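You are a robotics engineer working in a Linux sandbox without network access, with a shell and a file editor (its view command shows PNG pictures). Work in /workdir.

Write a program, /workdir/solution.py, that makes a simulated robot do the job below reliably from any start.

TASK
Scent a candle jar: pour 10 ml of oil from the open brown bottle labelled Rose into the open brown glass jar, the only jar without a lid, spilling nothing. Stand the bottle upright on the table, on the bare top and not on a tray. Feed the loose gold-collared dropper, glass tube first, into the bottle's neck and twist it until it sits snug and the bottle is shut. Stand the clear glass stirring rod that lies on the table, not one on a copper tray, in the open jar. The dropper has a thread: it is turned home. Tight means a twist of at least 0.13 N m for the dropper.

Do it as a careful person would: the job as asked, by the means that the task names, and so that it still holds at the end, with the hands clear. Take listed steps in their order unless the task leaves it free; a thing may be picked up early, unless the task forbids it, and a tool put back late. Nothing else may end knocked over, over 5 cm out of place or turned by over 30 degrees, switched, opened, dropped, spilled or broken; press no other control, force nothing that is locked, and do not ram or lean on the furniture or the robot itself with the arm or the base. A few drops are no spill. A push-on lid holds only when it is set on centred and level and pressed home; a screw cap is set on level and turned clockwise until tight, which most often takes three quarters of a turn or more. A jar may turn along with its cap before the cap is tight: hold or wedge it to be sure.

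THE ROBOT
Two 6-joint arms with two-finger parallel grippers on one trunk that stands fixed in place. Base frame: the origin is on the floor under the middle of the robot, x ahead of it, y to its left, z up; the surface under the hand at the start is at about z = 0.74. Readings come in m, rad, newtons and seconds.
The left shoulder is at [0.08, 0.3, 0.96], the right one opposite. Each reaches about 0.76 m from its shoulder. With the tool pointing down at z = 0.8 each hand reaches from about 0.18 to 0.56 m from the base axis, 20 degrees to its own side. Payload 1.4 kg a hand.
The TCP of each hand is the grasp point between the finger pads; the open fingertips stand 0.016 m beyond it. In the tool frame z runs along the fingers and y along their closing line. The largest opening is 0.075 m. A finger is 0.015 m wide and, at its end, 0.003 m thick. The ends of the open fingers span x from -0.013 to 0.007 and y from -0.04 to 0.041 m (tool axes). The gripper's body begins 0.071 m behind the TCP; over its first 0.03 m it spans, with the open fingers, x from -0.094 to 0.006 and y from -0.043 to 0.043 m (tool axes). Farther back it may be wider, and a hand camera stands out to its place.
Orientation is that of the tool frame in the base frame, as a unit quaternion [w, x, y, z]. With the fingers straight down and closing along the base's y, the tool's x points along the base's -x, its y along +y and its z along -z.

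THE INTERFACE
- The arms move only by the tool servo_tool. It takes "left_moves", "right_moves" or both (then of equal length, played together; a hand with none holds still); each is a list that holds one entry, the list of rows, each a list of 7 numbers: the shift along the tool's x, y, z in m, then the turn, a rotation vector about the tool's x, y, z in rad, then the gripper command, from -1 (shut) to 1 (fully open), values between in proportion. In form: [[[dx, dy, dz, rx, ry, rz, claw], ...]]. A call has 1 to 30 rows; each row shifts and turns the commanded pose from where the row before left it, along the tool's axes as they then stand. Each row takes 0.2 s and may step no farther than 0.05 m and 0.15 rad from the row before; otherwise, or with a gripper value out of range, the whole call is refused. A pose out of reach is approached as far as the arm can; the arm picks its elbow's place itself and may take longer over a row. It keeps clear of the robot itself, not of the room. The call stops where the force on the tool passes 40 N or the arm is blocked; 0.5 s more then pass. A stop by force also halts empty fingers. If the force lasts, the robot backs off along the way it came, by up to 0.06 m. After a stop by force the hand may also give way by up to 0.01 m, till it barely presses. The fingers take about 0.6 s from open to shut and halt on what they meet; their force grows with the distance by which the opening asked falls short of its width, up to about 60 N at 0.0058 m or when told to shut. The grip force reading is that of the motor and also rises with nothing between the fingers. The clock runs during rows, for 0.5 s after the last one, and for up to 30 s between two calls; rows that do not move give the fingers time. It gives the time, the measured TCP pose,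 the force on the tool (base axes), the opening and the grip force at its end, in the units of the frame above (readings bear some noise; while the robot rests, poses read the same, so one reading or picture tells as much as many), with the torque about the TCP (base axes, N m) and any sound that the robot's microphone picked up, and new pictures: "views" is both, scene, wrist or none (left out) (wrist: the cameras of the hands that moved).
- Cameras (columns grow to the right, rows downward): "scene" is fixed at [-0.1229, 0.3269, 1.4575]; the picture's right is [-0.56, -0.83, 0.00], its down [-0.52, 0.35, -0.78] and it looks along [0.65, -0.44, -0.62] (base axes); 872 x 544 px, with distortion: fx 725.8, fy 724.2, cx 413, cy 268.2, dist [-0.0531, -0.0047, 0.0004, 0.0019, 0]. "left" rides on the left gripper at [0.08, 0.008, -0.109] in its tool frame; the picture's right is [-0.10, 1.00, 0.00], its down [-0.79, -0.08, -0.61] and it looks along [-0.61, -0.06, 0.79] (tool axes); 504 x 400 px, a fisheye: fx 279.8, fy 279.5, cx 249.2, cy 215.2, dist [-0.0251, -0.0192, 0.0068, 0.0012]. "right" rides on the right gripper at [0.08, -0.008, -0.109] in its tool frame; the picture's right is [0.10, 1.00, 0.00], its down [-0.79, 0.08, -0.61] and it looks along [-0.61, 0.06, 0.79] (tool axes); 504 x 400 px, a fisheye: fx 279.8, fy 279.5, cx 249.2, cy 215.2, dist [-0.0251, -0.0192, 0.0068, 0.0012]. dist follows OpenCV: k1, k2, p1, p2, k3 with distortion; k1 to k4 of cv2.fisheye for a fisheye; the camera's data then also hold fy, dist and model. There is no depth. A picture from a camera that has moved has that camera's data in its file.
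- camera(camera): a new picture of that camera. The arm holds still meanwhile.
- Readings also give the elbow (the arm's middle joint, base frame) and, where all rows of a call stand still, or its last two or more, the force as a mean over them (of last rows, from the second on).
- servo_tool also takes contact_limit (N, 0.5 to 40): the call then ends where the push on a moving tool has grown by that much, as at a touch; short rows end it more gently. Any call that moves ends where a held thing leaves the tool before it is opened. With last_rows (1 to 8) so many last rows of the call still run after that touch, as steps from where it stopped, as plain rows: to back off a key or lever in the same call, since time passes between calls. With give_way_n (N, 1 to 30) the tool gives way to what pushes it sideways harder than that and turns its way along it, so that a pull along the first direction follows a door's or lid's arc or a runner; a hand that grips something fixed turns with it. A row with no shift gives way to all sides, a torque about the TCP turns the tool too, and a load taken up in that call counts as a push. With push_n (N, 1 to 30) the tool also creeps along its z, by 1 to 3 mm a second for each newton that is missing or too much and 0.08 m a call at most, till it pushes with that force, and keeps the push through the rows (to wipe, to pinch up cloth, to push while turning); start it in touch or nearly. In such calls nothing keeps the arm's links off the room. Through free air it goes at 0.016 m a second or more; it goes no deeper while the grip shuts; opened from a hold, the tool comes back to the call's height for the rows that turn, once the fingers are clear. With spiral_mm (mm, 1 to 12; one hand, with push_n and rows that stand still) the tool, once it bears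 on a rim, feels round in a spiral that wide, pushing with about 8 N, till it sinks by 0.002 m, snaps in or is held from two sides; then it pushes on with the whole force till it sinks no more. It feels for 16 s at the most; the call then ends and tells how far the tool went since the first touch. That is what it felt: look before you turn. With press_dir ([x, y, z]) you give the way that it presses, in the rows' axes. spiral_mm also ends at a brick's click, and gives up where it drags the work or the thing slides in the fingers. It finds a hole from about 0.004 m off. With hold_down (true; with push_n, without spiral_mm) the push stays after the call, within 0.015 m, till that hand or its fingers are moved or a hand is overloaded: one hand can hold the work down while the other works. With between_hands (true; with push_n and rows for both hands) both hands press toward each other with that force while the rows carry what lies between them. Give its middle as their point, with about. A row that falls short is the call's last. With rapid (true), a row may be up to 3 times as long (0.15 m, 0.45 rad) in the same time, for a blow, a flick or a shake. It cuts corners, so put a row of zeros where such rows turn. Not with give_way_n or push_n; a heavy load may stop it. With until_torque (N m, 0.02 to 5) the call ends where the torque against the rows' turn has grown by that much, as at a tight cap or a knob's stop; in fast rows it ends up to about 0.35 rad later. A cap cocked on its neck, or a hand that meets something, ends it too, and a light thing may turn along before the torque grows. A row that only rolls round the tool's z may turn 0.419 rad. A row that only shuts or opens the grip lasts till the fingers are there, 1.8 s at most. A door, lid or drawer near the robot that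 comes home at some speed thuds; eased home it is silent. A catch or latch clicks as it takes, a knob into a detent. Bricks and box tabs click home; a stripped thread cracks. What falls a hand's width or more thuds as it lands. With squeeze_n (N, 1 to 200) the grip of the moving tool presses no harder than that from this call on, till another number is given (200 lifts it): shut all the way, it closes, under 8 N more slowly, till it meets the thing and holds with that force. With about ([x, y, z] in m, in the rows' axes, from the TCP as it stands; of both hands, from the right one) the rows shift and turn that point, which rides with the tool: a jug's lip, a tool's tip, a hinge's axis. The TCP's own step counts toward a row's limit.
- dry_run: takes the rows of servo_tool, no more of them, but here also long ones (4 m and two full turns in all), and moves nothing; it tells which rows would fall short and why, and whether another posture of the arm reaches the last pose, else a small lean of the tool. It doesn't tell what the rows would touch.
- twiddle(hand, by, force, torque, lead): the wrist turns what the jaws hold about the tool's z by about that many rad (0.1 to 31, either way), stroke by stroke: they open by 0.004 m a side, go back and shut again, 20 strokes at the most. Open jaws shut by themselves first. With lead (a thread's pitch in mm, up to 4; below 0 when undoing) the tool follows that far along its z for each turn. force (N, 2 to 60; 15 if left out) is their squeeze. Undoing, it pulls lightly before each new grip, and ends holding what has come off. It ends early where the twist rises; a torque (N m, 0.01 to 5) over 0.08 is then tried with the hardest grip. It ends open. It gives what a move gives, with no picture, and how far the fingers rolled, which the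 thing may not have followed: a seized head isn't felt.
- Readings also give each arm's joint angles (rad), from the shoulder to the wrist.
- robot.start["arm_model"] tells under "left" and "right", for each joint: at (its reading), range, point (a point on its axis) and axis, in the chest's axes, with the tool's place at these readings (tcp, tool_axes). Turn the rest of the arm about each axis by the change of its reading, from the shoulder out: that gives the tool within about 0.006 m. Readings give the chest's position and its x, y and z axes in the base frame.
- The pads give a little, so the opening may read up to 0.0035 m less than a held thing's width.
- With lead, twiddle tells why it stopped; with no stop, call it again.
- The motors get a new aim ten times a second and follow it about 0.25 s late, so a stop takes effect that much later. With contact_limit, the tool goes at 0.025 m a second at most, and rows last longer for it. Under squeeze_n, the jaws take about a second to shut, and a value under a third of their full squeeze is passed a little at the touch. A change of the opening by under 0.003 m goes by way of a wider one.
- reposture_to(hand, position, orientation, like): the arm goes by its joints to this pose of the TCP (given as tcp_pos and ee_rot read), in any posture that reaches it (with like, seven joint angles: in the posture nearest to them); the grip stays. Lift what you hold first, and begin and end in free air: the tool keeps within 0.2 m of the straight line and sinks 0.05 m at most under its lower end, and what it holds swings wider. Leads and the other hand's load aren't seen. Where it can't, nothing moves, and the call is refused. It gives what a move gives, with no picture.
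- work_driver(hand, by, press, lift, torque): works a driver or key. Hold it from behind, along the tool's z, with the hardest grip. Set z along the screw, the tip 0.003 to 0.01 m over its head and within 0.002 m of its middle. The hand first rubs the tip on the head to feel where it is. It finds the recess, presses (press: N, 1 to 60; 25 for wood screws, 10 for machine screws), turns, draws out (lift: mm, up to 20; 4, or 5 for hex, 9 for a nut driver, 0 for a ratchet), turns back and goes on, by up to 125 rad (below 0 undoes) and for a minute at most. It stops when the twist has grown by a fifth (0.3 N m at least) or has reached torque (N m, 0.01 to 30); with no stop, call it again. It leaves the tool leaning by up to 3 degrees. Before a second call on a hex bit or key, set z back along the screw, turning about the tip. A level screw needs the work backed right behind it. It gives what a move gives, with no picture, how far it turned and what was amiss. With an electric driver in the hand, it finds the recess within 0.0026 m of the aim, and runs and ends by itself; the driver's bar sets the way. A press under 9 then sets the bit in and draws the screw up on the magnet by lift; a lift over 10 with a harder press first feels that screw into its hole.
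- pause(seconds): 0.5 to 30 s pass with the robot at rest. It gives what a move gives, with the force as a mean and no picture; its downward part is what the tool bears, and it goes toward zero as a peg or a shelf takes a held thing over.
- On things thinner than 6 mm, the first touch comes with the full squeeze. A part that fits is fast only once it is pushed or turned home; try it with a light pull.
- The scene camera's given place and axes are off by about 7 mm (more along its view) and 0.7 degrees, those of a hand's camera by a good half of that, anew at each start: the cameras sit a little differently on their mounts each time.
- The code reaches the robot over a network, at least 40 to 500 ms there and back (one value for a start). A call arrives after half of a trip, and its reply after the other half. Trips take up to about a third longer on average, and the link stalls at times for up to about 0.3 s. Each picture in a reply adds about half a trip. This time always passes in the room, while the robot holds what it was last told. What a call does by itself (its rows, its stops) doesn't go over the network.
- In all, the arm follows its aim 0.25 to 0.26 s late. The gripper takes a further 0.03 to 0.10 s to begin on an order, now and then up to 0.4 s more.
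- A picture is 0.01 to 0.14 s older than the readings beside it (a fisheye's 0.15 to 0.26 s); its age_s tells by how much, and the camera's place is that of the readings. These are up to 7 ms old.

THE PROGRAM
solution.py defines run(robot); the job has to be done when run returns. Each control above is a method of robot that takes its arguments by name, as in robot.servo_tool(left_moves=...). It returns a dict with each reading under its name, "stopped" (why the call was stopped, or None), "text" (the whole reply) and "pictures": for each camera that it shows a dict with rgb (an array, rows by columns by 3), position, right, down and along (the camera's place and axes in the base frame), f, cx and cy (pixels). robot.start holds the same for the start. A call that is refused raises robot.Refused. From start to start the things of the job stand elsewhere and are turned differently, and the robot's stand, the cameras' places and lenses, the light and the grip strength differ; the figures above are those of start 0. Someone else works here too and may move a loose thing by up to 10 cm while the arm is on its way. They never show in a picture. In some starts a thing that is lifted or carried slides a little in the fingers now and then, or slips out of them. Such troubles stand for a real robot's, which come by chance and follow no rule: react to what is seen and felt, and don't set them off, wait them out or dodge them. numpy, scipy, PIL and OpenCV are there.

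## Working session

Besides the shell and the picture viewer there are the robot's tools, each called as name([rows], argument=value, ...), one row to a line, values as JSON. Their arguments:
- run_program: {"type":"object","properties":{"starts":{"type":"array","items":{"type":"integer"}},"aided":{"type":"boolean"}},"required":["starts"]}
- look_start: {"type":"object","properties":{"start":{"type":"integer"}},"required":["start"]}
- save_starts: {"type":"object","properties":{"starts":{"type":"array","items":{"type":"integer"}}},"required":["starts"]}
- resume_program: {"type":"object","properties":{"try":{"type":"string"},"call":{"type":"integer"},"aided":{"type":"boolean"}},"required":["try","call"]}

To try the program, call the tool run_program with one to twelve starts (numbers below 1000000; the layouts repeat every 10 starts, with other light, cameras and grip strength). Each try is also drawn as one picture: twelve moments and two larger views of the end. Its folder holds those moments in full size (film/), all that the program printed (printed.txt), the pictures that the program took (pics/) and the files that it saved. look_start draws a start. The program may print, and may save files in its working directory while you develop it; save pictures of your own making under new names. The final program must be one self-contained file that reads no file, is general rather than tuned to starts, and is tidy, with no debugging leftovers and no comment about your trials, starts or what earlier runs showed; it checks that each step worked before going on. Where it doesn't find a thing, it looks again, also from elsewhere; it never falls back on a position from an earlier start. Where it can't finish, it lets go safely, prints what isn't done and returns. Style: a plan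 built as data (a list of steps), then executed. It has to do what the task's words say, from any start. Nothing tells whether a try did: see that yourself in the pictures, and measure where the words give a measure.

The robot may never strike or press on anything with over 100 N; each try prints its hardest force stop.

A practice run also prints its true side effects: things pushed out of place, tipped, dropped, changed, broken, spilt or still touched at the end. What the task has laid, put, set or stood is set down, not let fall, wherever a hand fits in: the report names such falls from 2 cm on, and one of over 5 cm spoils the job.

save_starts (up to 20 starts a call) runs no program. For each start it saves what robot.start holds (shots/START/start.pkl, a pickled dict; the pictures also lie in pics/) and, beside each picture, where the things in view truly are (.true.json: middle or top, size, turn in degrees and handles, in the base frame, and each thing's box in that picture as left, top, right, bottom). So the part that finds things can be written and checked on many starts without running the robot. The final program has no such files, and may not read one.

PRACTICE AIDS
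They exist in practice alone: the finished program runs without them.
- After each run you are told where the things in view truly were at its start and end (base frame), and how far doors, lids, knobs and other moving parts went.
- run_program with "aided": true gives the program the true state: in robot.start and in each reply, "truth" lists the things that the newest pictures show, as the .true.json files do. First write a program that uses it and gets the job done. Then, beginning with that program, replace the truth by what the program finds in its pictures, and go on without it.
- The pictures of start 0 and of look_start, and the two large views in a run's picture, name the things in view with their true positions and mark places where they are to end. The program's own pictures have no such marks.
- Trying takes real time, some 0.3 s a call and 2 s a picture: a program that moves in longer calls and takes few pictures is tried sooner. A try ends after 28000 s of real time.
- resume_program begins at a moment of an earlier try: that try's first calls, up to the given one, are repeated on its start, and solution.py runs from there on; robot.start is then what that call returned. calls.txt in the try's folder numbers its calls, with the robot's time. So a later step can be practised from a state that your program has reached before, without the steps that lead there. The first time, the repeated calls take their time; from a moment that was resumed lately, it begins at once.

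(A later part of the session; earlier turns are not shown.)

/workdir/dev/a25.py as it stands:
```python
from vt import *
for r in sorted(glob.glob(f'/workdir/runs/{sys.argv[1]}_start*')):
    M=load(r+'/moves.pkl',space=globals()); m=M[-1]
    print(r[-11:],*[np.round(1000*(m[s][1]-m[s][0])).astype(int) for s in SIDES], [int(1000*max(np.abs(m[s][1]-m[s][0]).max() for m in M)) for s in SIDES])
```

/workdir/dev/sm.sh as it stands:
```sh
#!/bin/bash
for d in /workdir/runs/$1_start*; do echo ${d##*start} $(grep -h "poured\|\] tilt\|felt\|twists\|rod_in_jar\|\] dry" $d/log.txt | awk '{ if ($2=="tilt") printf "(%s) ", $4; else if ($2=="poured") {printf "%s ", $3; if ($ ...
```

run_program(starts=[11,15,18,19,2,20,21,22,23,24], aided=true)

```text
start 11: the program ran to its end; ended at 670 s after 375 calls; force stops 0; side effects: none; picture: runs/044_start11/film.png
truly, at the start (base frame, m): dropper bottle middle [0.466, 0.192, 0.787], turned -90.0 degrees; candle jar middle [0.548, 0.195, 0.785], turned -50.0 degrees; white table top [0.53, 0.1, 0.74], turned -90.0 degrees; glass stirring rod middle [0.379, -0.063, 0.744], turned -123.0 degrees; scent wheel chart middle [0.475, -0.267, 0.74], its own corners [[0.413, -0.203, 0.74], [0.411, -0.329, 0.741], [0.537, -0.331, 0.74], [0.539, -0.205, 0.74]], 100% lying open; pen middle [0.545, -0.348, 0.744], turned -4.0 degrees; dropper middle [0.354, 0.16, 0.751], turned -90.0 degrees; pen middle [0.553, -0.384, 0.744], turned 1.0 degrees; copper tray middle [0.533, 0.195, 0.747], turned -89.0 degrees; scent wheel chart middle [0.468, 0.458, 0.74], its own corners [[0.531, 0.521, 0.74], [0.405, 0.521, 0.74], [0.405, 0.395, 0.74], [0.531, 0.395, 0.74]], 100% lying open; unit button middle [0.447, 0.106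, 0.758], slid to -0.0 (shut 0.0, open 0.001); pen middle [0.561, -0.42, 0.744], turned 6.0 degrees; power button middle [0.437, 0.101, 0.758], slid to -0.0 (shut 0.0, open 0.001); wooden wick holder middle [0.529, 0.151, 0.743], turned 1.0 degrees; hold button middle [0.447, 0.096, 0.758], slid to -0.0 (shut 0.0, open 0.001); probe thermometer middle [0.532, 0.104, 0.749], turned 2.0 degrees
truly, at the end (base frame, m): dropper bottle middle [0.38, 0.259, 0.785], turned -95.0 degrees; candle jar middle [0.548, 0.195, 0.785], turned -50.0 degrees; white table top [0.53, 0.1, 0.74], turned -90.0 degrees; glass stirring rod middle [0.568, 0.195, 0.808], turned -179.0 degrees; dropper middle [0.38, 0.259, 0.801], turned 137.0 degrees; scent wheel chart middle [0.468, 0.458, 0.74], its own corners [[0.531, 0.521, 0.74], [0.405, 0.521, 0.74], [0.405, 0.395, 0.74], [0.531, 0.395, 0.74]], 100% lying open; scent wheel chart middle [0.475, -0.267, 0.74], its own corners [[0.413, -0.203, 0.74], [0.411, -0.329, 0.741], [0.537, -0.331, 0.74], [0.539, -0.205, 0.74]], 100% lying open; pen middle [0.553, -0.384, 0.744], turned 1.0 degrees; pen middle [0.545, -0.348, 0.744], turned -4.0 degrees; pen middle [0.561, -0.42, 0.744], turned 6.0 degrees; fragrance sheet middle [0.51, 0.589, 0.74], its own corners [[0.617, 0.534, 0.74], [0.615, 0.648, 0.74], [0.403, 0.645, 0.74], [0.405, 0.531, 0.741]], 100% lying open; kitchen scale middle [0.56, -0.56, 0.749], turned -90.0 degrees; copper tray middle [0.533, 0.195, 0.747], turned -89.0 degrees; unit button middle [0.447, 0.106, 0.758], slid to -0.0 (shut 0.0, open 0.001); power button middle [0.437, 0.101, 0.758], slid to -0.0 (shut 0.0, open 0.001); hold button middle [0.447, 0.096, 0.758], slid to -0.0 (shut 0.0, open 0.001)
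truly, parts that move: unit button slides from 0 (shut) to 1 (open) mm: -0 at the start, -0 to -0 on the way, -0 at the end; power button slides from 0 (shut) to 1 (open) mm: -0 at the start, -0 to -0 on the way, -0 at the end; hold button slides from 0 (shut) to 1 (open) mm: -0 at the start, -0 to -0 on the way, -0 at the end
The job is done.

start 15: the program ran to its end; ended at 738 s after 367 calls; force stops 0; side effects: none; picture: runs/044_start15/film.png
truly, at the start (base frame, m): dropper bottle middle [0.467, 0.117, 0.787], turned 78.0 degrees; candle jar middle [0.548, 0.095, 0.785], turned -50.0 degrees; white table top [0.53, 0.0, 0.74], turned -90.0 degrees; glass stirring rod middle [0.307, -0.096, 0.744], turned 90.0 degrees; scent wheel chart middle [0.468, 0.358, 0.74], its own corners [[0.531, 0.421, 0.74], [0.405, 0.421, 0.74], [0.405, 0.295, 0.74], [0.531, 0.295, 0.74]], 100% lying open; scent wheel chart middle [0.475, -0.367, 0.74], its own corners [[0.413, -0.303, 0.74], [0.411, -0.429, 0.741], [0.537, -0.431, 0.74], [0.539, -0.305, 0.74]], 100% lying open; fragrance sheet middle [0.539, -0.231, 0.74], its own corners [[0.645, -0.287, 0.74], [0.644, -0.173, 0.74], [0.432, -0.175, 0.74], [0.433, -0.289, 0.74]], 100% lying open; pen middle [0.545, -0.448, 0.744], turned -4.0 degrees; fragrance sheet middle [0.51, 0.489, 0.74], its own corners [[0.617, 0.434, 0.74], [0.615, 0.548, 0.74], [0.403, 0.545, 0.74], [0.405, 0.431, 0.741]], 100% lying open; pen middle [0.553, -0.484, 0.744], turned 1.0 degrees; dropper middle [0.354, 0.06, 0.751], turned -90.0 degrees; copper tray middle [0.533, 0.095, 0.747], turned -89.0 degrees; instruction card middle [0.54, -0.09, 0.74], turned -91.0 degrees; pen middle [0.561, -0.52, 0.744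], turned 6.0 degrees; wooden wick holder middle [0.529, 0.051, 0.743], turned 1.0 degrees; ink pad middle [0.679, -0.387, 0.745], turned -90.0 degrees
truly, at the end (base frame, m): dropper bottle middle [0.391, 0.223, 0.785], turned 107.0 degrees; candle jar middle [0.548, 0.095, 0.785], turned -50.0 degrees; white table top [0.53, 0.0, 0.74], turned -90.0 degrees; glass stirring rod middle [0.564, 0.106, 0.808], turned 43.0 degrees; dropper middle [0.391, 0.223, 0.801], turned 139.0 degrees; scent wheel chart middle [0.475, -0.367, 0.74], its own corners [[0.413, -0.303, 0.74], [0.411, -0.429, 0.741], [0.537, -0.431, 0.74], [0.539, -0.305, 0.74]], 100% lying open; scent wheel chart middle [0.468, 0.358, 0.74], its own corners [[0.531, 0.421, 0.74], [0.405, 0.421, 0.74], [0.405, 0.295, 0.74], [0.531, 0.295, 0.74]], 100% lying open; fragrance sheet middle [0.51, 0.489, 0.74], its own corners [[0.617, 0.434, 0.74], [0.615, 0.548, 0.74], [0.403, 0.545, 0.74], [0.405, 0.431, 0.741]], 100% lying open; pen middle [0.545, -0.448, 0.744], turned -4.0 degrees; pen middle [0.553, -0.484, 0.744], turned 1.0 degrees; pen middle [0.561, -0.52, 0.744], turned 6.0 degrees; fragrance sheet middle [0.539, -0.231, 0.74], its own corners [[0.645, -0.287, 0.74], [0.644, -0.173, 0.74], [0.432, -0.175, 0.74], [0.433, -0.289, 0.74]], 100% lying open; instruction card middle [0.525, 0.625, 0.74], turned -88.0 degrees; kitchen scale tare button middle [0.474, -0.715, 0.759], slid to -0.0 (shut 0.0, open 0.002); kitchen scale middle [0.56, -0.66, 0.749], turned -90.0 degrees; ink pad middle [0.679, -0.387, 0.745], turned -90.0 degrees
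truly, parts that move: ink pad's lid turns from 0 (shut) to 180 (open) degrees: 180 at the start, 180 to 180 on the way, 180 at the end; unit button slides from 0 (shut) to 1 (open) mm: -0 at the start, -0 to -0 on the way, -0 at the end; hold button slides from 0 (shut) to 1 (open) mm: -0 at the start, -0 to -0 on the way, -0 at the end; power button slides from 0 (shut) to 1 (open) mm: -0 at the start, -0 to -0 on the way, -0 at the end; kitchen scale tare button slides from 0 (shut) to 2 (open) mm: -0 at the start, -0 to -0 on the way, -0 at the end
While trying to pour 10 ml of oil into the jar: the oil would not fall clear into the jar.
The job is done.

start 18: the program ran to its end; ended at 761 s after 378 calls; force stops 0; side effects: none; picture: runs/044_start18/film.png
truly, at the start (base frame, m): dropper bottle middle [0.47, 0.07, 0.787], turned -20.0 degrees; candle jar middle [0.548, 0.045, 0.785], turned -50.0 degrees; white table top [0.53, -0.05, 0.74], turned -90.0 degrees; glass stirring rod middle [0.321, -0.087, 0.744], turned -99.0 degrees; scent wheel chart middle [0.468, 0.308, 0.74], its own corners [[0.531, 0.371, 0.74], [0.405, 0.371, 0.74], [0.405, 0.245, 0.74], [0.531, 0.245, 0.74]], 100% lying open; scent wheel chart middle [0.475, -0.417, 0.74], its own corners [[0.413, -0.353, 0.74], [0.411, -0.479, 0.741], [0.537, -0.481, 0.74], [0.539, -0.355, 0.74]], 100% lying open; fragrance sheet middle [0.539, -0.281, 0.74], its own corners [[0.645, -0.337, 0.74], [0.644, -0.223, 0.74], [0.432, -0.225, 0.74], [0.433, -0.339, 0.74]], 100% lying open; fragrance sheet middle [0.51, 0.439, 0.74], its own corners [[0.617, 0.384, 0.74], [0.615, 0.498, 0.74], [0.403, 0.495, 0.74], [0.405, 0.381, 0.741]], 100% lying open; instruction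 card middle [0.54, -0.14, 0.74], turned -91.0 degrees; hold button middle [0.447, -0.054, 0.758], slid to -0.0 (shut 0.0, open 0.001); pen middle [0.545, -0.498, 0.744], turned -4.0 degrees; power button middle [0.437, -0.049, 0.758], slid to -0.0 (shut 0.0, open 0.001); unit button middle [0.447, -0.044, 0.758], slid to -0.0 (shut 0.0, open 0.001); probe thermometer middle [0.532, -0.046, 0.749], turned 2.0 degrees; pen middle [0.553, -0.534, 0.744], turned 1.0 degrees; copper tray middle [0.533, 0.045, 0.747], turned -89.0 degrees
truly, at the end (base frame, m): dropper bottle middle [0.35, 0.119, 0.785], turned -44.0 degrees; candle jar middle [0.553, 0.048, 0.785], turned -52.0 degrees; white table top [0.53, -0.05, 0.74], turned -90.0 degrees; glass stirring rod middle [0.569, 0.058, 0.807], turned -144.0 degrees; scent wheel chart middle [0.475, -0.417, 0.74], its own corners [[0.413, -0.353, 0.74], [0.411, -0.479, 0.741], [0.537, -0.481, 0.74], [0.539, -0.355, 0.74]], 100% lying open; scent wheel chart middle [0.468, 0.308, 0.74], its own corners [[0.531, 0.371, 0.74], [0.405, 0.371, 0.74], [0.405, 0.245, 0.74], [0.531, 0.245, 0.74]], 100% lying open; fragrance sheet middle [0.51, 0.439, 0.74], its own corners [[0.617, 0.384, 0.74], [0.615, 0.498, 0.74], [0.403, 0.495, 0.74], [0.405, 0.381, 0.741]], 100% lying open; pen middle [0.545, -0.498, 0.744], turned -4.0 degrees; dropper middle [0.35, 0.119, 0.801], turned 145.0 degrees; pen middle [0.553, -0.534, 0.744], turned 1.0 degrees; instruction card middle [0.525, 0.575, 0.74], turned -88.0 degrees; fragrance sheet middle [0.539, -0.281, 0.74], its own corners [[0.645, -0.337, 0.74], [0.644, -0.223, 0.74], [0.432, -0.225, 0.74], [0.433, -0.339, 0.74]], 100% lying open; pen middle [0.561, -0.57, 0.744], turned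 6.0 degrees; instruction card middle [0.54, -0.14, 0.74], turned -91.0 degrees; ink pad middle [0.679, -0.437, 0.745], turned -90.0 degrees; kitchen scale tare button middle [0.474, -0.765, 0.759], slid to -0.0 (shut 0.0, open 0.002)
truly, parts that move: hold button slides from 0 (shut) to 1 (open) mm: -0 at the start, -0 to -0 on the way, -0 at the end; power button slides from 0 (shut) to 1 (open) mm: -0 at the start, -0 to -0 on the way, -0 at the end; unit button slides from 0 (shut) to 1 (open) mm: -0 at the start, -0 to -0 on the way, -0 at the end; kitchen scale tare button slides from 0 (shut) to 2 (open) mm: -0 at the start, -0 to -0 on the way, -0 at the end
While trying to stand the rod in the jar: the rod has slipped out of the fingers.
While trying to stand the rod in the jar: the fingers have missed the rod.
The job is done.

start 19: the program ran to its end; ended at 620 s after 343 calls; force stops 0; side effects: none; picture: runs/044_start19/film.png
truly, at the start (base frame, m): dropper bottle middle [0.465, 0.13, 0.787], turned -90.0 degrees; candle jar middle [0.548, 0.095, 0.785], turned -50.0 degrees; white table top [0.53, 0.0, 0.74], turned -90.0 degrees; glass stirring rod middle [0.328, -0.023, 0.744], turned 149.0 degrees; scent wheel chart middle [0.468, 0.358, 0.74], its own corners [[0.531, 0.421, 0.74], [0.405, 0.421, 0.74], [0.405, 0.295, 0.74], [0.531, 0.295, 0.74]], 100% lying open; scent wheel chart middle [0.475, -0.367, 0.74], its own corners [[0.413, -0.303, 0.74], [0.411, -0.429, 0.741], [0.537, -0.431, 0.74], [0.539, -0.305, 0.74]], 100% lying open; fragrance sheet middle [0.539, -0.231, 0.74], its own corners [[0.645, -0.287, 0.74], [0.644, -0.173, 0.74], [0.432, -0.175, 0.74], [0.433, -0.289, 0.74]], 100% lying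 open; pen middle [0.545, -0.448, 0.744], turned -4.0 degrees; fragrance sheet middle [0.51, 0.489, 0.74], its own corners [[0.617, 0.434, 0.74], [0.615, 0.548, 0.74], [0.403, 0.545, 0.74], [0.405, 0.431, 0.741]], 100% lying open; pen middle [0.553, -0.484, 0.744], turned 1.0 degrees; dropper middle [0.354, 0.06, 0.751], turned -90.0 degrees; copper tray middle [0.533, 0.095, 0.747], turned -89.0 degrees; instruction card middle [0.54, -0.09, 0.74], turned -91.0 degrees; pen middle [0.561, -0.52, 0.744], turned 6.0 degrees; wooden wick holder middle [0.529, 0.051, 0.743], turned 1.0 degrees; unit button middle [0.447, 0.006, 0.758], slid to -0.0 (shut 0.0, open 0.001)
truly, at the end (base frame, m): dropper bottle middle [0.369, 0.235, 0.785], turned -99.0 degrees; candle jar middle [0.548, 0.095, 0.785], turned -50.0 degrees; white table top [0.53, 0.0, 0.74], turned -90.0 degrees; glass stirring rod middle [0.563, 0.106, 0.807], turned -136.0 degrees; dropper middle [0.369, 0.235, 0.801], turned 136.0 degrees; scent wheel chart middle [0.468, 0.358, 0.74], its own corners [[0.531, 0.421, 0.74], [0.405, 0.421, 0.74], [0.405, 0.295, 0.74], [0.531, 0.295, 0.74]], 100% lying open; scent wheel chart middle [0.475, -0.367, 0.74], its own corners [[0.413, -0.303, 0.74], [0.411, -0.429, 0.741], [0.537, -0.431, 0.74], [0.539, -0.305, 0.74]], 100% lying open; fragrance sheet middle [0.51, 0.489, 0.74], its own corners [[0.617, 0.434, 0.74], [0.615, 0.548, 0.74], [0.403, 0.545, 0.74], [0.405, 0.431, 0.741]], 100% lying open; pen middle [0.545, -0.448, 0.744], turned -4.0 degrees; pen middle [0.553, -0.484, 0.744], turned 1.0 degrees; pen middle [0.561, -0.52, 0.744], turned 6.0 degrees; instruction card middle [0.525, 0.625, 0.74], turned -88.0 degrees; fragrance sheet middle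 [0.539, -0.231, 0.74], its own corners [[0.645, -0.287, 0.74], [0.644, -0.173, 0.74], [0.432, -0.175, 0.74], [0.433, -0.289, 0.74]], 100% lying open; kitchen scale tare button middle [0.474, -0.715, 0.759], slid to -0.0 (shut 0.0, open 0.002); kitchen scale middle [0.56, -0.66, 0.749], turned -90.0 degrees; probe thermometer middle [0.521, 0.736, 0.749], turned -1.0 degrees
truly, parts that move: unit button slides from 0 (shut) to 1 (open) mm: -0 at the start, -0 to -0 on the way, -0 at the end; ink pad's lid turns from 0 (shut) to 180 (open) degrees: 180 at the start, 180 to 180 on the way, 180 at the end; hold button slides from 0 (shut) to 1 (open) mm: -0 at the start, -0 to -0 on the way, -0 at the end; power button slides from 0 (shut) to 1 (open) mm: -0 at the start, -0 to -0 on the way, -0 at the end; kitchen scale tare button slides from 0 (shut) to 2 (open) mm: -0 at the start, -0 to -0 on the way, -0 at the end
The job is done.

start 2: the program ran to its end; ended at 656 s after 354 calls; force stops 0; side effects: none; picture: runs/044_start2/film.png
truly, at the start (base frame, m): dropper bottle middle [0.515, 0.23, 0.787], turned -90.0 degrees; candle jar middle [0.598, 0.195, 0.785], turned -50.0 degrees; white table top [0.58, 0.1, 0.74], turned -90.0 degrees; glass stirring rod middle [0.372, -0.031, 0.744], turned -111.0 degrees; dropper middle [0.404, 0.16, 0.751], turned -90.0 degrees; scent wheel chart middle [0.525, -0.267, 0.74], its own corners [[0.463, -0.203, 0.74], [0.461, -0.329, 0.741], [0.587, -0.331, 0.74], [0.589, -0.205, 0.74]], 100% lying open; pen middle [0.595, -0.348, 0.744], turned -4.0 degrees; scent wheel chart middle [0.518, 0.458, 0.74], its own corners [[0.581, 0.521, 0.74], [0.455, 0.521, 0.74], [0.455, 0.395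, 0.74], [0.581, 0.395, 0.74]], 100% lying open; unit button middle [0.497, 0.106, 0.758], slid to -0.0 (shut 0.0, open 0.001); power button middle [0.487, 0.101, 0.758], slid to -0.0 (shut 0.0, open 0.001); copper tray middle [0.583, 0.195, 0.747], turned -89.0 degrees; pen middle [0.603, -0.384, 0.744], turned 1.0 degrees; hold button middle [0.497, 0.096, 0.758], slid to -0.0 (shut 0.0, open 0.001); probe thermometer middle [0.582, 0.104, 0.749], turned 2.0 degrees; wooden wick holder middle [0.579, 0.151, 0.743], turned 1.0 degrees; pen middle [0.611, -0.42, 0.744], turned 6.0 degrees
truly, at the end (base frame, m): dropper bottle middle [0.333, 0.255, 0.785], turned -99.0 degrees; candle jar middle [0.598, 0.195, 0.785], turned -50.0 degrees; white table top [0.58, 0.1, 0.74], turned -90.0 degrees; glass stirring rod middle [0.617, 0.192, 0.807], turned 168.0 degrees; dropper middle [0.333, 0.255, 0.801], turned 144.0 degrees; scent wheel chart middle [0.518, 0.458, 0.74], its own corners [[0.581, 0.521, 0.74], [0.455, 0.521, 0.74], [0.455, 0.395, 0.74], [0.581, 0.395, 0.74]], 100% lying open; scent wheel chart middle [0.525, -0.267, 0.74], its own corners [[0.463, -0.203, 0.74], [0.461, -0.329, 0.741], [0.587, -0.331, 0.74], [0.589, -0.205, 0.74]], 100% lying open; kitchen scale tare button middle [0.524, -0.615, 0.759], slid to -0.0 (shut 0.0, open 0.002); pen middle [0.603, -0.384, 0.744], turned 1.0 degrees; pen middle [0.595, -0.348, 0.744], turned -4.0 degrees; fragrance sheet middle [0.56, 0.589, 0.74], its own corners [[0.667, 0.534, 0.74], [0.665, 0.648, 0.74], [0.453, 0.645, 0.74], [0.455, 0.531, 0.741]], 100% lying open; kitchen scale middle [0.61, -0.56, 0.749], turned -90.0 degrees; copper tray middle [0.583, 0.195, 0.747], turned -89.0 degrees; power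 button middle [0.487, 0.101, 0.758], slid to -0.0 (shut 0.0, open 0.001); unit button middle [0.497, 0.106, 0.758], slid to -0.0 (shut 0.0, open 0.001); hold button middle [0.497, 0.096, 0.758], slid to -0.0 (shut 0.0, open 0.001)
truly, parts that move: unit button slides from 0 (shut) to 1 (open) mm: -0 at the start, -0 to -0 on the way, -0 at the end; power button slides from 0 (shut) to 1 (open) mm: -0 at the start, -0 to -0 on the way, -0 at the end; hold button slides from 0 (shut) to 1 (open) mm: -0 at the start, -0 to -0 on the way, -0 at the end; kitchen scale tare button slides from 0 (shut) to 2 (open) mm: -0 at the start, -0 to -0 on the way, -0 at the end
The job is done.

start 20: the program ran to its end; ended at 791 s after 372 calls; force stops 0; side effects: none; picture: runs/044_start20/film.png
truly, at the start (base frame, m): dropper bottle middle [0.465, 0.13, 0.787], turned -90.0 degrees; candle jar middle [0.548, 0.095, 0.785], turned -50.0 degrees; white table top [0.53, 0.0, 0.74], turned -90.0 degrees; glass stirring rod middle [0.32, -0.029, 0.744], turned -119.0 degrees; scent wheel chart middle [0.468, 0.358, 0.74], its own corners [[0.531, 0.421, 0.74], [0.405, 0.421, 0.74], [0.405, 0.295, 0.74], [0.531, 0.295, 0.74]], 100% lying open; scent wheel chart middle [0.475, -0.367, 0.74], its own corners [[0.413, -0.303, 0.74], [0.411, -0.429, 0.741], [0.537, -0.431, 0.74], [0.539, -0.305, 0.74]], 100% lying open; fragrance sheet middle [0.539, -0.231, 0.74], its own corners [[0.645, -0.287, 0.74], [0.644, -0.173, 0.74], [0.432, -0.175, 0.74], [0.433, -0.289, 0.74]], 100% lying open; pen middle [0.545, -0.448, 0.744], turned -4.0 degrees; fragrance sheet middle [0.51, 0.489, 0.74], its own corners [[0.617, 0.434, 0.74], [0.615, 0.548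, 0.74], [0.403, 0.545, 0.74], [0.405, 0.431, 0.741]], 100% lying open; pen middle [0.553, -0.484, 0.744], turned 1.0 degrees; dropper middle [0.354, 0.06, 0.751], turned -90.0 degrees; copper tray middle [0.533, 0.095, 0.747], turned -89.0 degrees; instruction card middle [0.54, -0.09, 0.74], turned -91.0 degrees; pen middle [0.561, -0.52, 0.744], turned 6.0 degrees; wooden wick holder middle [0.529, 0.051, 0.743], turned 1.0 degrees; unit button middle [0.447, 0.006, 0.758], slid to -0.0 (shut 0.0, open 0.001)
truly, at the end (base frame, m): dropper bottle middle [0.377, 0.235, 0.785], turned -93.0 degrees; candle jar middle [0.548, 0.095, 0.785], turned -50.0 degrees; white table top [0.53, 0.0, 0.74], turned -90.0 degrees; glass stirring rod middle [0.564, 0.108, 0.808], turned -141.0 degrees; dropper middle [0.377, 0.235, 0.801], turned 136.0 degrees; scent wheel chart middle [0.468, 0.358, 0.74], its own corners [[0.531, 0.421, 0.74], [0.405, 0.421, 0.74], [0.405, 0.295, 0.74], [0.531, 0.295, 0.74]], 100% lying open; scent wheel chart middle [0.475, -0.367, 0.74], its own corners [[0.413, -0.303, 0.74], [0.411, -0.429, 0.741], [0.537, -0.431, 0.74], [0.539, -0.305, 0.74]], 100% lying open; fragrance sheet middle [0.51, 0.489, 0.74], its own corners [[0.617, 0.434, 0.74], [0.615, 0.548, 0.74], [0.403, 0.545, 0.74], [0.405, 0.431, 0.741]], 100% lying open; pen middle [0.545, -0.448, 0.744], turned -4.0 degrees; pen middle [0.553, -0.484, 0.744], turned 1.0 degrees; pen middle [0.561, -0.52, 0.744], turned 6.0 degrees; instruction card middle [0.525, 0.625, 0.74], turned -88.0 degrees; fragrance sheet middle [0.539, -0.231, 0.74], its own corners [[0.645, -0.287, 0.74], [0.644, -0.173, 0.74], [0.432, -0.175, 0.74], [0.433, -0.289, 0.74]], 100% lying open; kitchen scale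 tare button middle [0.474, -0.715, 0.759], slid to -0.0 (shut 0.0, open 0.002); kitchen scale middle [0.56, -0.66, 0.749], turned -90.0 degrees; probe thermometer middle [0.521, 0.736, 0.749], turned -1.0 degrees
truly, parts that move: unit button slides from 0 (shut) to 1 (open) mm: -0 at the start, -0 to -0 on the way, -0 at the end; ink pad's lid turns from 0 (shut) to 180 (open) degrees: 180 at the start, 180 to 180 on the way, 180 at the end; hold button slides from 0 (shut) to 1 (open) mm: -0 at the start, -0 to -0 on the way, -0 at the end; power button slides from 0 (shut) to 1 (open) mm: -0 at the start, -0 to -0 on the way, -0 at the end; kitchen scale tare button slides from 0 (shut) to 2 (open) mm: -0 at the start, -0 to -0 on the way, -0 at the end
While trying to feed the dropper into the bottle and twist it tight: a move has ended early (the arm fell short).
The job is done.

start 21: the program ran to its end; ended at 830 s after 425 calls; force stops 0; side effects: none; picture: runs/044_start21/film.png
truly, at the start (base frame, m): dropper bottle middle [0.466, 0.192, 0.787], turned -90.0 degrees; candle jar middle [0.548, 0.195, 0.785], turned -50.0 degrees; white table top [0.53, 0.1, 0.74], turned -90.0 degrees; glass stirring rod middle [0.379, -0.063, 0.744], turned -123.0 degrees; scent wheel chart middle [0.475, -0.267, 0.74], its own corners [[0.413, -0.203, 0.74], [0.411, -0.329, 0.741], [0.537, -0.331, 0.74], [0.539, -0.205, 0.74]], 100% lying open; pen middle [0.545, -0.348, 0.744], turned -4.0 degrees; dropper middle [0.354, 0.16, 0.751], turned -90.0 degrees; pen middle [0.553, -0.384, 0.744], turned 1.0 degrees; copper tray middle [0.533, 0.195, 0.747], turned -89.0 degrees; scent wheel chart middle [0.468, 0.458, 0.74], its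 own corners [[0.531, 0.521, 0.74], [0.405, 0.521, 0.74], [0.405, 0.395, 0.74], [0.531, 0.395, 0.74]], 100% lying open; unit button middle [0.447, 0.106, 0.758], slid to -0.0 (shut 0.0, open 0.001); pen middle [0.561, -0.42, 0.744], turned 6.0 degrees; power button middle [0.437, 0.101, 0.758], slid to -0.0 (shut 0.0, open 0.001); wooden wick holder middle [0.529, 0.151, 0.743], turned 1.0 degrees; hold button middle [0.447, 0.096, 0.758], slid to -0.0 (shut 0.0, open 0.001); probe thermometer middle [0.532, 0.104, 0.749], turned 2.0 degrees
truly, at the end (base frame, m): dropper bottle middle [0.367, -0.005, 0.785], turned -110.0 degrees; candle jar middle [0.548, 0.195, 0.785], turned -50.0 degrees; white table top [0.53, 0.1, 0.74], turned -90.0 degrees; glass stirring rod middle [0.379, -0.063, 0.744], turned -123.0 degrees; scent wheel chart middle [0.468, 0.458, 0.74], its own corners [[0.531, 0.521, 0.74], [0.405, 0.521, 0.74], [0.405, 0.395, 0.74], [0.531, 0.395, 0.74]], 100% lying open; scent wheel chart middle [0.475, -0.267, 0.74], its own corners [[0.413, -0.203, 0.74], [0.411, -0.329, 0.741], [0.537, -0.331, 0.74], [0.539, -0.205, 0.74]], 100% lying open; pen middle [0.553, -0.384, 0.744], turned 1.0 degrees; pen middle [0.545, -0.348, 0.744], turned -4.0 degrees; kitchen scale tare button middle [0.474, -0.615, 0.759], slid to -0.0 (shut 0.0, open 0.002); pen middle [0.561, -0.42, 0.744], turned 6.0 degrees; fragrance sheet middle [0.51, 0.589, 0.74], its own corners [[0.617, 0.534, 0.74], [0.615, 0.648, 0.74], [0.403, 0.645, 0.74], [0.405, 0.531, 0.741]], 100% lying open; kitchen scale middle [0.56, -0.56, 0.749], turned -90.0 degrees; copper tray middle [0.533, 0.195, 0.747], turned -89.0 degrees; unit button middle [0.447, 0.106, 0.758], slid to -0.0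 (shut 0.0, open 0.001); power button middle [0.437, 0.101, 0.758], slid to -0.0 (shut 0.0, open 0.001); hold button middle [0.447, 0.096, 0.758], slid to -0.0 (shut 0.0, open 0.001)
truly, parts that move: unit button slides from 0 (shut) to 1 (open) mm: -0 at the start, -0 to -0 on the way, -0 at the end; power button slides from 0 (shut) to 1 (open) mm: -0 at the start, -0 to -0 on the way, -0 at the end; hold button slides from 0 (shut) to 1 (open) mm: -0 at the start, -0 to -0 on the way, -0 at the end; kitchen scale tare button slides from 0 (shut) to 2 (open) mm: -0 at the start, -0 to -0 on the way, -0 at the end
While trying to stand the rod in the jar: a move has ended early (the arm fell short).
While trying to stand the rod in the jar: the fingers have missed the rod.
While trying to stand the rod in the jar: the fingers have missed the rod.
While trying to stand the rod in the jar: the rod is not where it was.
While trying to stand the rod in the jar: there is no way to grasp the rod.
While trying to stand the rod in the jar: the fingers have missed the rod.
Not done: stand the rod in the jar; clear the hands.

start 22: the program ran to its end; ended at 739 s after 379 calls; force stops 0; side effects: none; picture: runs/044_start22/film.png
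truly, at the start (base frame, m): dropper bottle middle [0.515, 0.23, 0.787], turned -90.0 degrees; candle jar middle [0.598, 0.195, 0.785], turned -50.0 degrees; white table top [0.58, 0.1, 0.74], turned -90.0 degrees; glass stirring rod middle [0.372, -0.031, 0.744], turned -111.0 degrees; dropper middle [0.404, 0.16, 0.751], turned -90.0 degrees; scent wheel chart middle [0.525, -0.267, 0.74], its own corners [[0.463, -0.203, 0.74], [0.461, -0.329, 0.741], [0.587, -0.331, 0.74], [0.589, -0.205, 0.74]], 100% lying open; pen middle [0.595, -0.348, 0.744], turned -4.0 degrees; scent wheel chart middle [0.518, 0.458, 0.74], its own corners [[0.581, 0.521, 0.74], [0.455, 0.521, 0.74], [0.455, 0.395, 0.74], [0.581, 0.395, 0.74]], 100% lying open; unit button middle [0.497, 0.106, 0.758], slid to -0.0 (shut 0.0, open 0.001); power button middle [0.487, 0.101, 0.758], slid to -0.0 (shut 0.0, open 0.001); copper tray middle [0.583, 0.195, 0.747], turned -89.0 degrees; pen middle [0.603, -0.384, 0.744], turned 1.0 degrees; hold button middle [0.497, 0.096, 0.758], slid to -0.0 (shut 0.0, open 0.001); probe thermometer middle [0.582, 0.104, 0.749], turned 2.0 degrees; wooden wick holder middle [0.579, 0.151, 0.743], turned 1.0 degrees; pen middle [0.611, -0.42, 0.744], turned 6.0 degrees
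truly, at the end (base frame, m): dropper bottle middle [0.326, 0.252, 0.785], turned -100.0 degrees; candle jar middle [0.598, 0.195, 0.785], turned -50.0 degrees; white table top [0.58, 0.1, 0.74], turned -90.0 degrees; glass stirring rod middle [0.617, 0.19, 0.808], turned 169.0 degrees; dropper middle [0.326, 0.252, 0.801], turned -174.0 degrees; scent wheel chart middle [0.518, 0.458, 0.74], its own corners [[0.581, 0.521, 0.74], [0.455, 0.521, 0.74], [0.455, 0.395, 0.74], [0.581, 0.395, 0.74]], 100% lying open; scent wheel chart middle [0.525, -0.267, 0.74], its own corners [[0.463, -0.203, 0.74], [0.461, -0.329, 0.741], [0.587, -0.331, 0.74], [0.589, -0.205, 0.74]], 100% lying open; kitchen scale tare button middle [0.524, -0.615, 0.759], slid to -0.0 (shut 0.0, open 0.002); pen middle [0.595, -0.348, 0.744], turned -4.0 degrees; pen middle [0.611, -0.42, 0.744], turned 6.0 degrees; fragrance sheet middle [0.56, 0.589, 0.74], its own corners [[0.667, 0.534, 0.74], [0.665, 0.648, 0.74], [0.453, 0.645, 0.74], [0.455, 0.531, 0.741]], 100% lying open; kitchen scale middle [0.61, -0.56, 0.749], turned -90.0 degrees; copper tray middle [0.583, 0.195, 0.747], turned -89.0 degrees; power button middle [0.487, 0.101, 0.758], slid to -0.0 (shut 0.0, open 0.001); unit button middle [0.497, 0.106, 0.758], slid to -0.0 (shut 0.0, open 0.001); hold button middle [0.497, 0.096, 0.758], slid to -0.0 (shut 0.0, open 0.001)
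truly, parts that move: unit button slides from 0 (shut) to 1 (open) mm: -0 at the start, -0 to -0 on the way, -0 at the end; power button slides from 0 (shut) to 1 (open) mm: -0 at the start, -0 to -0 on the way, -0 at the end; hold button slides from 0 (shut) to 1 (open) mm: -0 at the start, -0 to -0 on the way, -0 at the end; kitchen scale tare button slides from 0 (shut) to 2 (open) mm: -0 at the start, -0 to -0 on the way, -0 at the end
The job is done.

start 23: the program ran to its end; ended at 667 s after 334 calls; force stops 0; side effects: none; picture: runs/044_start23/film.png
truly, at the start (base frame, m): dropper bottle middle [0.518, 0.032, 0.787], turned -64.0 degrees; candle jar middle [0.598, 0.045, 0.785], turned -50.0 degrees; white table top [0.58, -0.05, 0.74], turned -90.0 degrees; glass stirring rod middle [0.402, -0.117, 0.744], turned 79.0 degrees; scent wheel chart middle [0.518, 0.308, 0.74], its own corners [[0.581, 0.371, 0.74], [0.455, 0.371, 0.74], [0.455, 0.245, 0.74], [0.581, 0.245, 0.74]], 100% lying open; scent wheel chart middle [0.525, -0.417, 0.74], its own corners [[0.463, -0.353, 0.74], [0.461, -0.479, 0.741], [0.587, -0.481, 0.74], [0.589, -0.355, 0.74]], 100% lying open; fragrance sheet middle [0.589, -0.281, 0.74], its own corners [[0.695, -0.337, 0.74], [0.694, -0.223, 0.74], [0.482, -0.225, 0.74], [0.483, -0.339, 0.74]], 100% lying open; fragrance sheet middle [0.56, 0.439, 0.74], its own corners [[0.667, 0.384, 0.74], [0.665, 0.498, 0.74], [0.453, 0.495, 0.74], [0.455, 0.381, 0.741]], 100% lying open; instruction card middle [0.59, -0.14, 0.74], turned -91.0 degrees; hold button middle [0.497, -0.054, 0.758], slid to -0.0 (shut 0.0, open 0.001); power button middle [0.487, -0.049, 0.758], slid to -0.0 (shut 0.0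, open 0.001); pen middle [0.595, -0.498, 0.744], turned -4.0 degrees; unit button middle [0.497, -0.044, 0.758], slid to -0.0 (shut 0.0, open 0.001); probe thermometer middle [0.582, -0.046, 0.749], turned 2.0 degrees; dropper middle [0.404, 0.01, 0.751], turned -90.0 degrees; pen middle [0.603, -0.534, 0.744], turned 1.0 degrees
truly, at the end (base frame, m): dropper bottle middle [0.366, 0.189, 0.785], turned -92.0 degrees; candle jar middle [0.597, 0.045, 0.785], turned -49.0 degrees; white table top [0.58, -0.05, 0.74], turned -90.0 degrees; glass stirring rod middle [0.613, 0.056, 0.807], turned -146.0 degrees; dropper middle [0.366, 0.189, 0.801], turned 179.0 degrees; scent wheel chart middle [0.525, -0.417, 0.74], its own corners [[0.463, -0.353, 0.74], [0.461, -0.479, 0.741], [0.587, -0.481, 0.74], [0.589, -0.355, 0.74]], 100% lying open; scent wheel chart middle [0.518, 0.308, 0.74], its own corners [[0.581, 0.371, 0.74], [0.455, 0.371, 0.74], [0.455, 0.245, 0.74], [0.581, 0.245, 0.74]], 100% lying open; fragrance sheet middle [0.56, 0.439, 0.74], its own corners [[0.667, 0.384, 0.74], [0.665, 0.498, 0.74], [0.453, 0.495, 0.74], [0.455, 0.381, 0.741]], 100% lying open; pen middle [0.595, -0.498, 0.744], turned -4.0 degrees; pen middle [0.603, -0.534, 0.744], turned 1.0 degrees; instruction card middle [0.575, 0.575, 0.74], turned -88.0 degrees; fragrance sheet middle [0.589, -0.281, 0.74], its own corners [[0.695, -0.337, 0.74], [0.694, -0.223, 0.74], [0.482, -0.225, 0.74], [0.483, -0.339, 0.74]], 100% lying open; pen middle [0.611, -0.57, 0.744], turned 6.0 degrees; kitchen scale tare button middle [0.524, -0.765, 0.759], slid to -0.0 (shut 0.0, open 0.002)
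truly, parts that move: hold button slides from 0 (shut) to 1 (open) mm: -0 at the start, -0 to -0 on the way, -0 at the end; power button slides from 0 (shut) to 1 (open) mm: -0 at the start, -0 to -0 on the way, -0 at the end; unit button slides from 0 (shut) to 1 (open) mm: -0 at the start, -0 to -0 on the way, -0 at the end; kitchen scale tare button slides from 0 (shut) to 2 (open) mm: -0 at the start, -0 to -0 on the way, -0 at the end
The job is done.

start 24: the program ran to its end; ended at 652 s after 354 calls; force stops 0; side effects: none; picture: runs/044_start24/film.png
truly, at the start (base frame, m): dropper bottle middle [0.465, 0.13, 0.787], turned -90.0 degrees; candle jar middle [0.548, 0.095, 0.785], turned -50.0 degrees; white table top [0.53, 0.0, 0.74], turned -90.0 degrees; glass stirring rod middle [0.374, -0.172, 0.744], turned -115.0 degrees; scent wheel chart middle [0.468, 0.358, 0.74], its own corners [[0.531, 0.421, 0.74], [0.405, 0.421, 0.74], [0.405, 0.295, 0.74], [0.531, 0.295, 0.74]], 100% lying open; scent wheel chart middle [0.475, -0.367, 0.74], its own corners [[0.413, -0.303, 0.74], [0.411, -0.429, 0.741], [0.537, -0.431, 0.74], [0.539, -0.305, 0.74]], 100% lying open; fragrance sheet middle [0.539, -0.231, 0.74], its own corners [[0.645, -0.287, 0.74], [0.644, -0.173, 0.74], [0.432, -0.175, 0.74], [0.433, -0.289, 0.74]], 100% lying open; pen middle [0.545, -0.448, 0.744], turned -4.0 degrees; fragrance sheet middle [0.51, 0.489, 0.74], its own corners [[0.617, 0.434, 0.74], [0.615, 0.548, 0.74], [0.403, 0.545, 0.74], [0.405, 0.431, 0.741]], 100% lying open; pen middle [0.553, -0.484, 0.744], turned 1.0 degrees; dropper middle [0.354, 0.06, 0.751], turned -90.0 degrees; copper tray middle [0.533, 0.095, 0.747], turned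 -89.0 degrees; instruction card middle [0.54, -0.09, 0.74], turned -91.0 degrees; pen middle [0.561, -0.52, 0.744], turned 6.0 degrees; wooden wick holder middle [0.529, 0.051, 0.743], turned 1.0 degrees; unit button middle [0.447, 0.006, 0.758], slid to -0.0 (shut 0.0, open 0.001)
truly, at the end (base frame, m): dropper bottle middle [0.401, 0.24, 0.785], turned -92.0 degrees; candle jar middle [0.548, 0.095, 0.785], turned -50.0 degrees; white table top [0.53, 0.0, 0.74], turned -90.0 degrees; glass stirring rod middle [0.563, 0.107, 0.807], turned -136.0 degrees; dropper middle [0.401, 0.24, 0.801], turned 134.0 degrees; scent wheel chart middle [0.468, 0.358, 0.74], its own corners [[0.531, 0.421, 0.74], [0.405, 0.421, 0.74], [0.405, 0.295, 0.74], [0.531, 0.295, 0.74]], 100% lying open; scent wheel chart middle [0.475, -0.367, 0.74], its own corners [[0.413, -0.303, 0.74], [0.411, -0.429, 0.741], [0.537, -0.431, 0.74], [0.539, -0.305, 0.74]], 100% lying open; fragrance sheet middle [0.51, 0.489, 0.74], its own corners [[0.617, 0.434, 0.74], [0.615, 0.548, 0.74], [0.403, 0.545, 0.74], [0.405, 0.431, 0.741]], 100% lying open; pen middle [0.545, -0.448, 0.744], turned -4.0 degrees; pen middle [0.553, -0.484, 0.744], turned 1.0 degrees; pen middle [0.561, -0.52, 0.744], turned 6.0 degrees; fragrance sheet middle [0.539, -0.231, 0.74], its own corners [[0.645, -0.287, 0.74], [0.644, -0.173, 0.74], [0.432, -0.175, 0.74], [0.433, -0.289, 0.74]], 100% lying open; instruction card middle [0.525, 0.625, 0.74], turned -88.0 degrees; kitchen scale tare button middle [0.474, -0.715, 0.759], slid to -0.0 (shut 0.0, open 0.002); kitchen scale middle [0.56, -0.66, 0.749], turned -90.0 degrees; probe thermometer middle [0.521, 0.736, 0.749], turned -1.0 degrees
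truly, parts that move: unit button slides from 0 (shut) to 1 (open) mm: -0 at the start, -0 to -0 on the way, -0 at the end; ink pad's lid turns from 0 (shut) to 180 (open) degrees: 180 at the start, 180 to 180 on the way, 180 at the end; hold button slides from 0 (shut) to 1 (open) mm: -0 at the start, -0 to -0 on the way, -0 at the end; power button slides from 0 (shut) to 1 (open) mm: -0 at the start, -0 to -0 on the way, -0 at the end; kitchen scale tare button slides from 0 (shut) to 2 (open) mm: -0 at the start, -0 to -0 on the way, -0 at the end
While trying to stand the rod in the jar: the rod is not where it was.
The job is done.
```

```bash
cd /workdir/dev; ./sm.sh 044; python3 a25.py 044; grep -H "refused\|TROUBLE" ../runs/044_*/log.txt | cut -c9-260; sed -n '/CHECKPOINT leave_bottle/,$p' ../runs/044_start21/log.txt | cut -c1-200
```

```text
11 0 of 21.12 d16/0.68 (90.93) 2.632 d16/0.78 (94.32) 6.82 d16/0.76 (95.84) 9.333 d16/0.79 (96.16) 10.53 felt 0.08719 tw 0.505] 403.2 rod_in_jar 0.04606
15 0 of 21.36 d12/0.39 1.316 d11/0.63 (91.09) 1.077 d11/0.73 (95.09) 4.068 d11/0.79 (97.8) 5.265 d11/0.75 (99.97) 11.01 felt 0.09929 felt 0.09062 tw ] 417.6 rod_in_jar 0.04011
18 0 of 21.12 d14/0.80 (90.93) 3.709 d14/0.71 (93.81) 6.701 d13/0.75 (95.38) 9.692 felt 0.08323 tw ] 403.2 rod_in_jar 0.04111
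19 0 of 21.24 d14/0.83 (90.86) 2.632 d14/0.78 (94.23) 6.342 d13/0.80 (95.92) 8.615 d13/0.80 (96.62) 10.29 felt 0.08742 tw 0.485] 417.6 rod_in_jar 0.0443
2 0 of 21 d15/0.78 (91) 2.632 d15/0.79 (94.39) 6.82 d15/0.84 (95.93) 8.256 d15/0.76 (96.8) 9.812 felt 0.08595 tw 0.405] 374.4 rod_in_jar 0.04837
20 0 of 21.24 d15/0.85 (90.86) 2.632 d15/0.78 (94.23) 6.581 d15/0.84 (95.83) 9.214 d14/0.83 (96.23) 10.41 felt 0.08886 tw ] 403.2 tw [0.41] 417.6 rod_in_jar 0.0399
21 0 of 21.12 d17/0.82 (90.93) 2.393 d16/0.75 (94.41) 6.461 d17/0.82 (96.06) 9.333 d16/0.80 (96.39) 10.77 felt 0.08602 tw ] 417.6
22 0 of 21.24 d16/0.74 (90.86) 2.872 d16/0.84 (94.14) 6.82 d16/0.83 (95.64) 9.453 d16/0.83 (95.91) 10.53 felt 0.0979 felt 0.08536 tw 0.475] 417.6 rod_in_jar 0.04636
23 0 of 21.24 d14/0.73 (90.86) 2.393 d14/0.72 (94.32) 6.461 d14/0.72 (95.96) 8.974 d14/0.69 (96.49) 10.41 felt 0.08514 tw 0.435] 403.2 rod_in_jar 0.03952
24 0 of 21.24 d15/0.76 (90.86) 2.632 d14/0.77 (94.23) 6.581 d15/0.85 (95.83) 8.974 d15/0.86 (96.36) 10.29 felt 0.0862 tw 0.385] 374.4 rod_in_jar 0.04028
044_start11 [  8  10   2 -17  15   6] [ 14  28 -12 -12  -6   2] [34, 280]
044_start15 [3 5 1 2 7 3] [  4  -4  12 -10   4  -3] [39, 453]
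044_start18 [-5 14 -7  3 -2 -6] [ 4  3 -2 -2  5  5] [49, 2006]
044_start19 [  8  16 -11  -4  22   5] [-2  7  0 -8  2  1] [40, 252]
/044_start2 [ 17  18 -14   1  27  13] [  8  10 -21   2  12   3] [32, 335]
044_start20 [ 13  21 -13   1  19  12] [ -8   9 -13   0   0 -10] [34, 263]
044_start21 [  6 -16   5  -2   4   6] [ 5  2  6 -1  9 11] [49, 545]
044_start22 [14 21 -9 11 17 15] [  9  25 -29   5  -2   6] [40, 446]
044_start23 [  0   6   7 -18  11  -4] [ 7 12 -8 -7  3  7] [42, 249]
044_start24 [-8  1 -4 -9 13 -6] [  0  25 -18  -6  -2  -9] [39, 217]
044_start15/log.txt:[73/6] TROUBLE the oil would not fall clear into the jar
044_start18/log.txt:[285/33] TROUBLE the rod has slipped out of the fingers
044_start18/log.txt:[317/41] TROUBLE the fingers have missed the rod
044_start2/log.txt:[235/31]    refused reposture_to it found no way there; nothing moved
044_start20/log.txt:[282/30]    refused reposture_to it found no way there; nothing moved
044_start20/log.txt:[282/30] TROUBLE a move has ended early (the arm fell short)
044_start21/log.txt:[222/29]    refused reposture_to it found no way there; nothing moved
044_start21/log.txt:[301/32] TROUBLE a move has ended early (the arm fell short)
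044_start21/log.txt:[328/38] TROUBLE the fingers have missed the rod
044_start21/log.txt:[355/44] TROUBLE the fingers have missed the rod
044_start21/log.txt:[377/49] TROUBLE the rod is not where it was
044_start21/log.txt:[393/53] TROUBLE there is no way to grasp the rod
044_start21/log.txt:[419/59] TROUBLE the fingers have missed the rod
044_start23/log.txt:[218/29]    refused reposture_to it found no way there; nothing moved
044_start24/log.txt:[298/34] TROUBLE the rod is not where it was
[294/31] CHECKPOINT leave_bottle
[294/31] choose reach the jar with the rod 0.85 (0.7963 0.8727)
[294/31] choose reach the jar with the rod 0.85 (-0.2048 0)
[301/32] TROUBLE a move has ended early (the arm fell short)
[309/34]   guess jar [0.548 0.199 0.741] 0.637
[309/34]   guess jar [0.538 0.204 0.741] 0.5625
[309/34] locate jar [[-0.    -0.     1.   ] [ 0.547  0.2    0.742]] 0.8536
[310/34] choose reach the jar with the rod 0.85 (0.7988 0.8727)
[310/34] choose reach the jar with the rod 0.85 (-0.2029 0)
[316/36]   guess rod [0.55  0.071 0.744] 0.3159
[316/36] locate rod [[ 0.999  0.023 -0.026] [ 0.562  0.076  0.74 ]] 0.6215
[316/36] choose grasp the rod 0.7537 (left 1 -0.5236)
[320/37] confirm rod [1.4 2.8 0.2] 0.594
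[327/38] confirm rod [ 0.037  0.509 -0.055] 0.6369
[328/38] TROUBLE the fingers have missed the rod
[339/40]   guess jar [0.552 0.2   0.741] 0.6691
[339/40]   guess jar [0.542 0.2   0.741] 0.6099
[339/40] locate jar [[ 0.    -0.     1.   ] [ 0.547  0.2    0.741]] 0.8731
[340/40] choose reach the jar with the rod 0.85 (0.7986 0.8727)
[340/40] choose reach the jar with the rod 0.85 (-0.2022 0)
[346/42]   guess rod [0.567 0.073 0.744] 0.4437
[346/42] locate rod [[ 0.999 -0.024  0.026] [ 0.57   0.075  0.742]] 0.7401
[346/42] choose grasp the rod 0.2912 (left 1 -0.5236)
[350/43] confirm rod [0.6 2.5 0. ] 0.6767
[354/44] confirm rod [-0.891  0.273 -0.199] 0.6306
[355/44] TROUBLE the fingers have missed the rod
[366/46]   guess jar [0.547 0.2   0.741] 0.6505
[366/46]   guess jar [0.537 0.2   0.741] 0.5898
[366/46] locate jar [[ 0.    -0.     1.   ] [ 0.547  0.2    0.742]] 0.8621
[367/46] choose reach the jar with the rod 0.85 (0.7987 0.8727)
[367/46] choose reach the jar with the rod 0.85 (-0.2027 0)
[373/48]   guess rod [0.563 0.073 0.744] 0.3582
[373/48] locate rod [[ 1.    -0.004  0.019] [ 0.563  0.076  0.741]] 0.7571
[373/48] choose grasp the rod 0.6247 (left 1 -0.5236)
[377/49] confirm rod [ 0.084 -0.285 -0.038] 0.2481
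[377/49] TROUBLE the rod is not where it was
[386/51]   guess jar [0.552 0.2   0.741] 0.6661
[386/51]   guess jar [0.542 0.2   0.741] 0.6214
[386/51] locate jar [[0.    0.    1.   ] [0.546 0.2   0.742]] 0.884
[387/51] choose reach the jar with the rod 0.85 (0.799 0.8727)
[387/51] choose reach the jar with the rod 0.85 (-0.2027 0)
[393/53]   guess rod [0.571 0.073 0.744] 0.4094
[393/53] locate rod [[ 1.    -0.003  0.002] [ 0.579  0.076  0.741]] 0.7655
[393/53] choose grasp the rod 0 None
[393/53] TROUBLE there is no way to grasp the rod
[401/55]   guess jar [0.551 0.2   0.741] 0.6693
[401/55]   guess jar [0.541 0.2   0.741] 0.6147
[401/55] locate jar [[-0.     0.     1.   ] [ 0.547  0.2    0.742]] 0.8588
[402/55] choose reach the jar with the rod 0.85 (0.7988 0.8727)
[402/55] choose reach the jar with the rod 0.85 (-0.2024 0)
[408/57]   guess rod [0.561 0.07  0.744] 0.3535
[408/57] locate rod [[ 0.999  0.026 -0.023] [ 0.563  0.075  0.74 ]] 0.6073
[408/57] choose grasp the rod 0.6487 (left 1 -0.5236)
[412/58] confirm rod [0.7 2.  0.1] 0.3008
[418/59] confirm rod [-0.071  1.355  0.046] 0.6415
[419/59] TROUBLE the fingers have missed the rod
```

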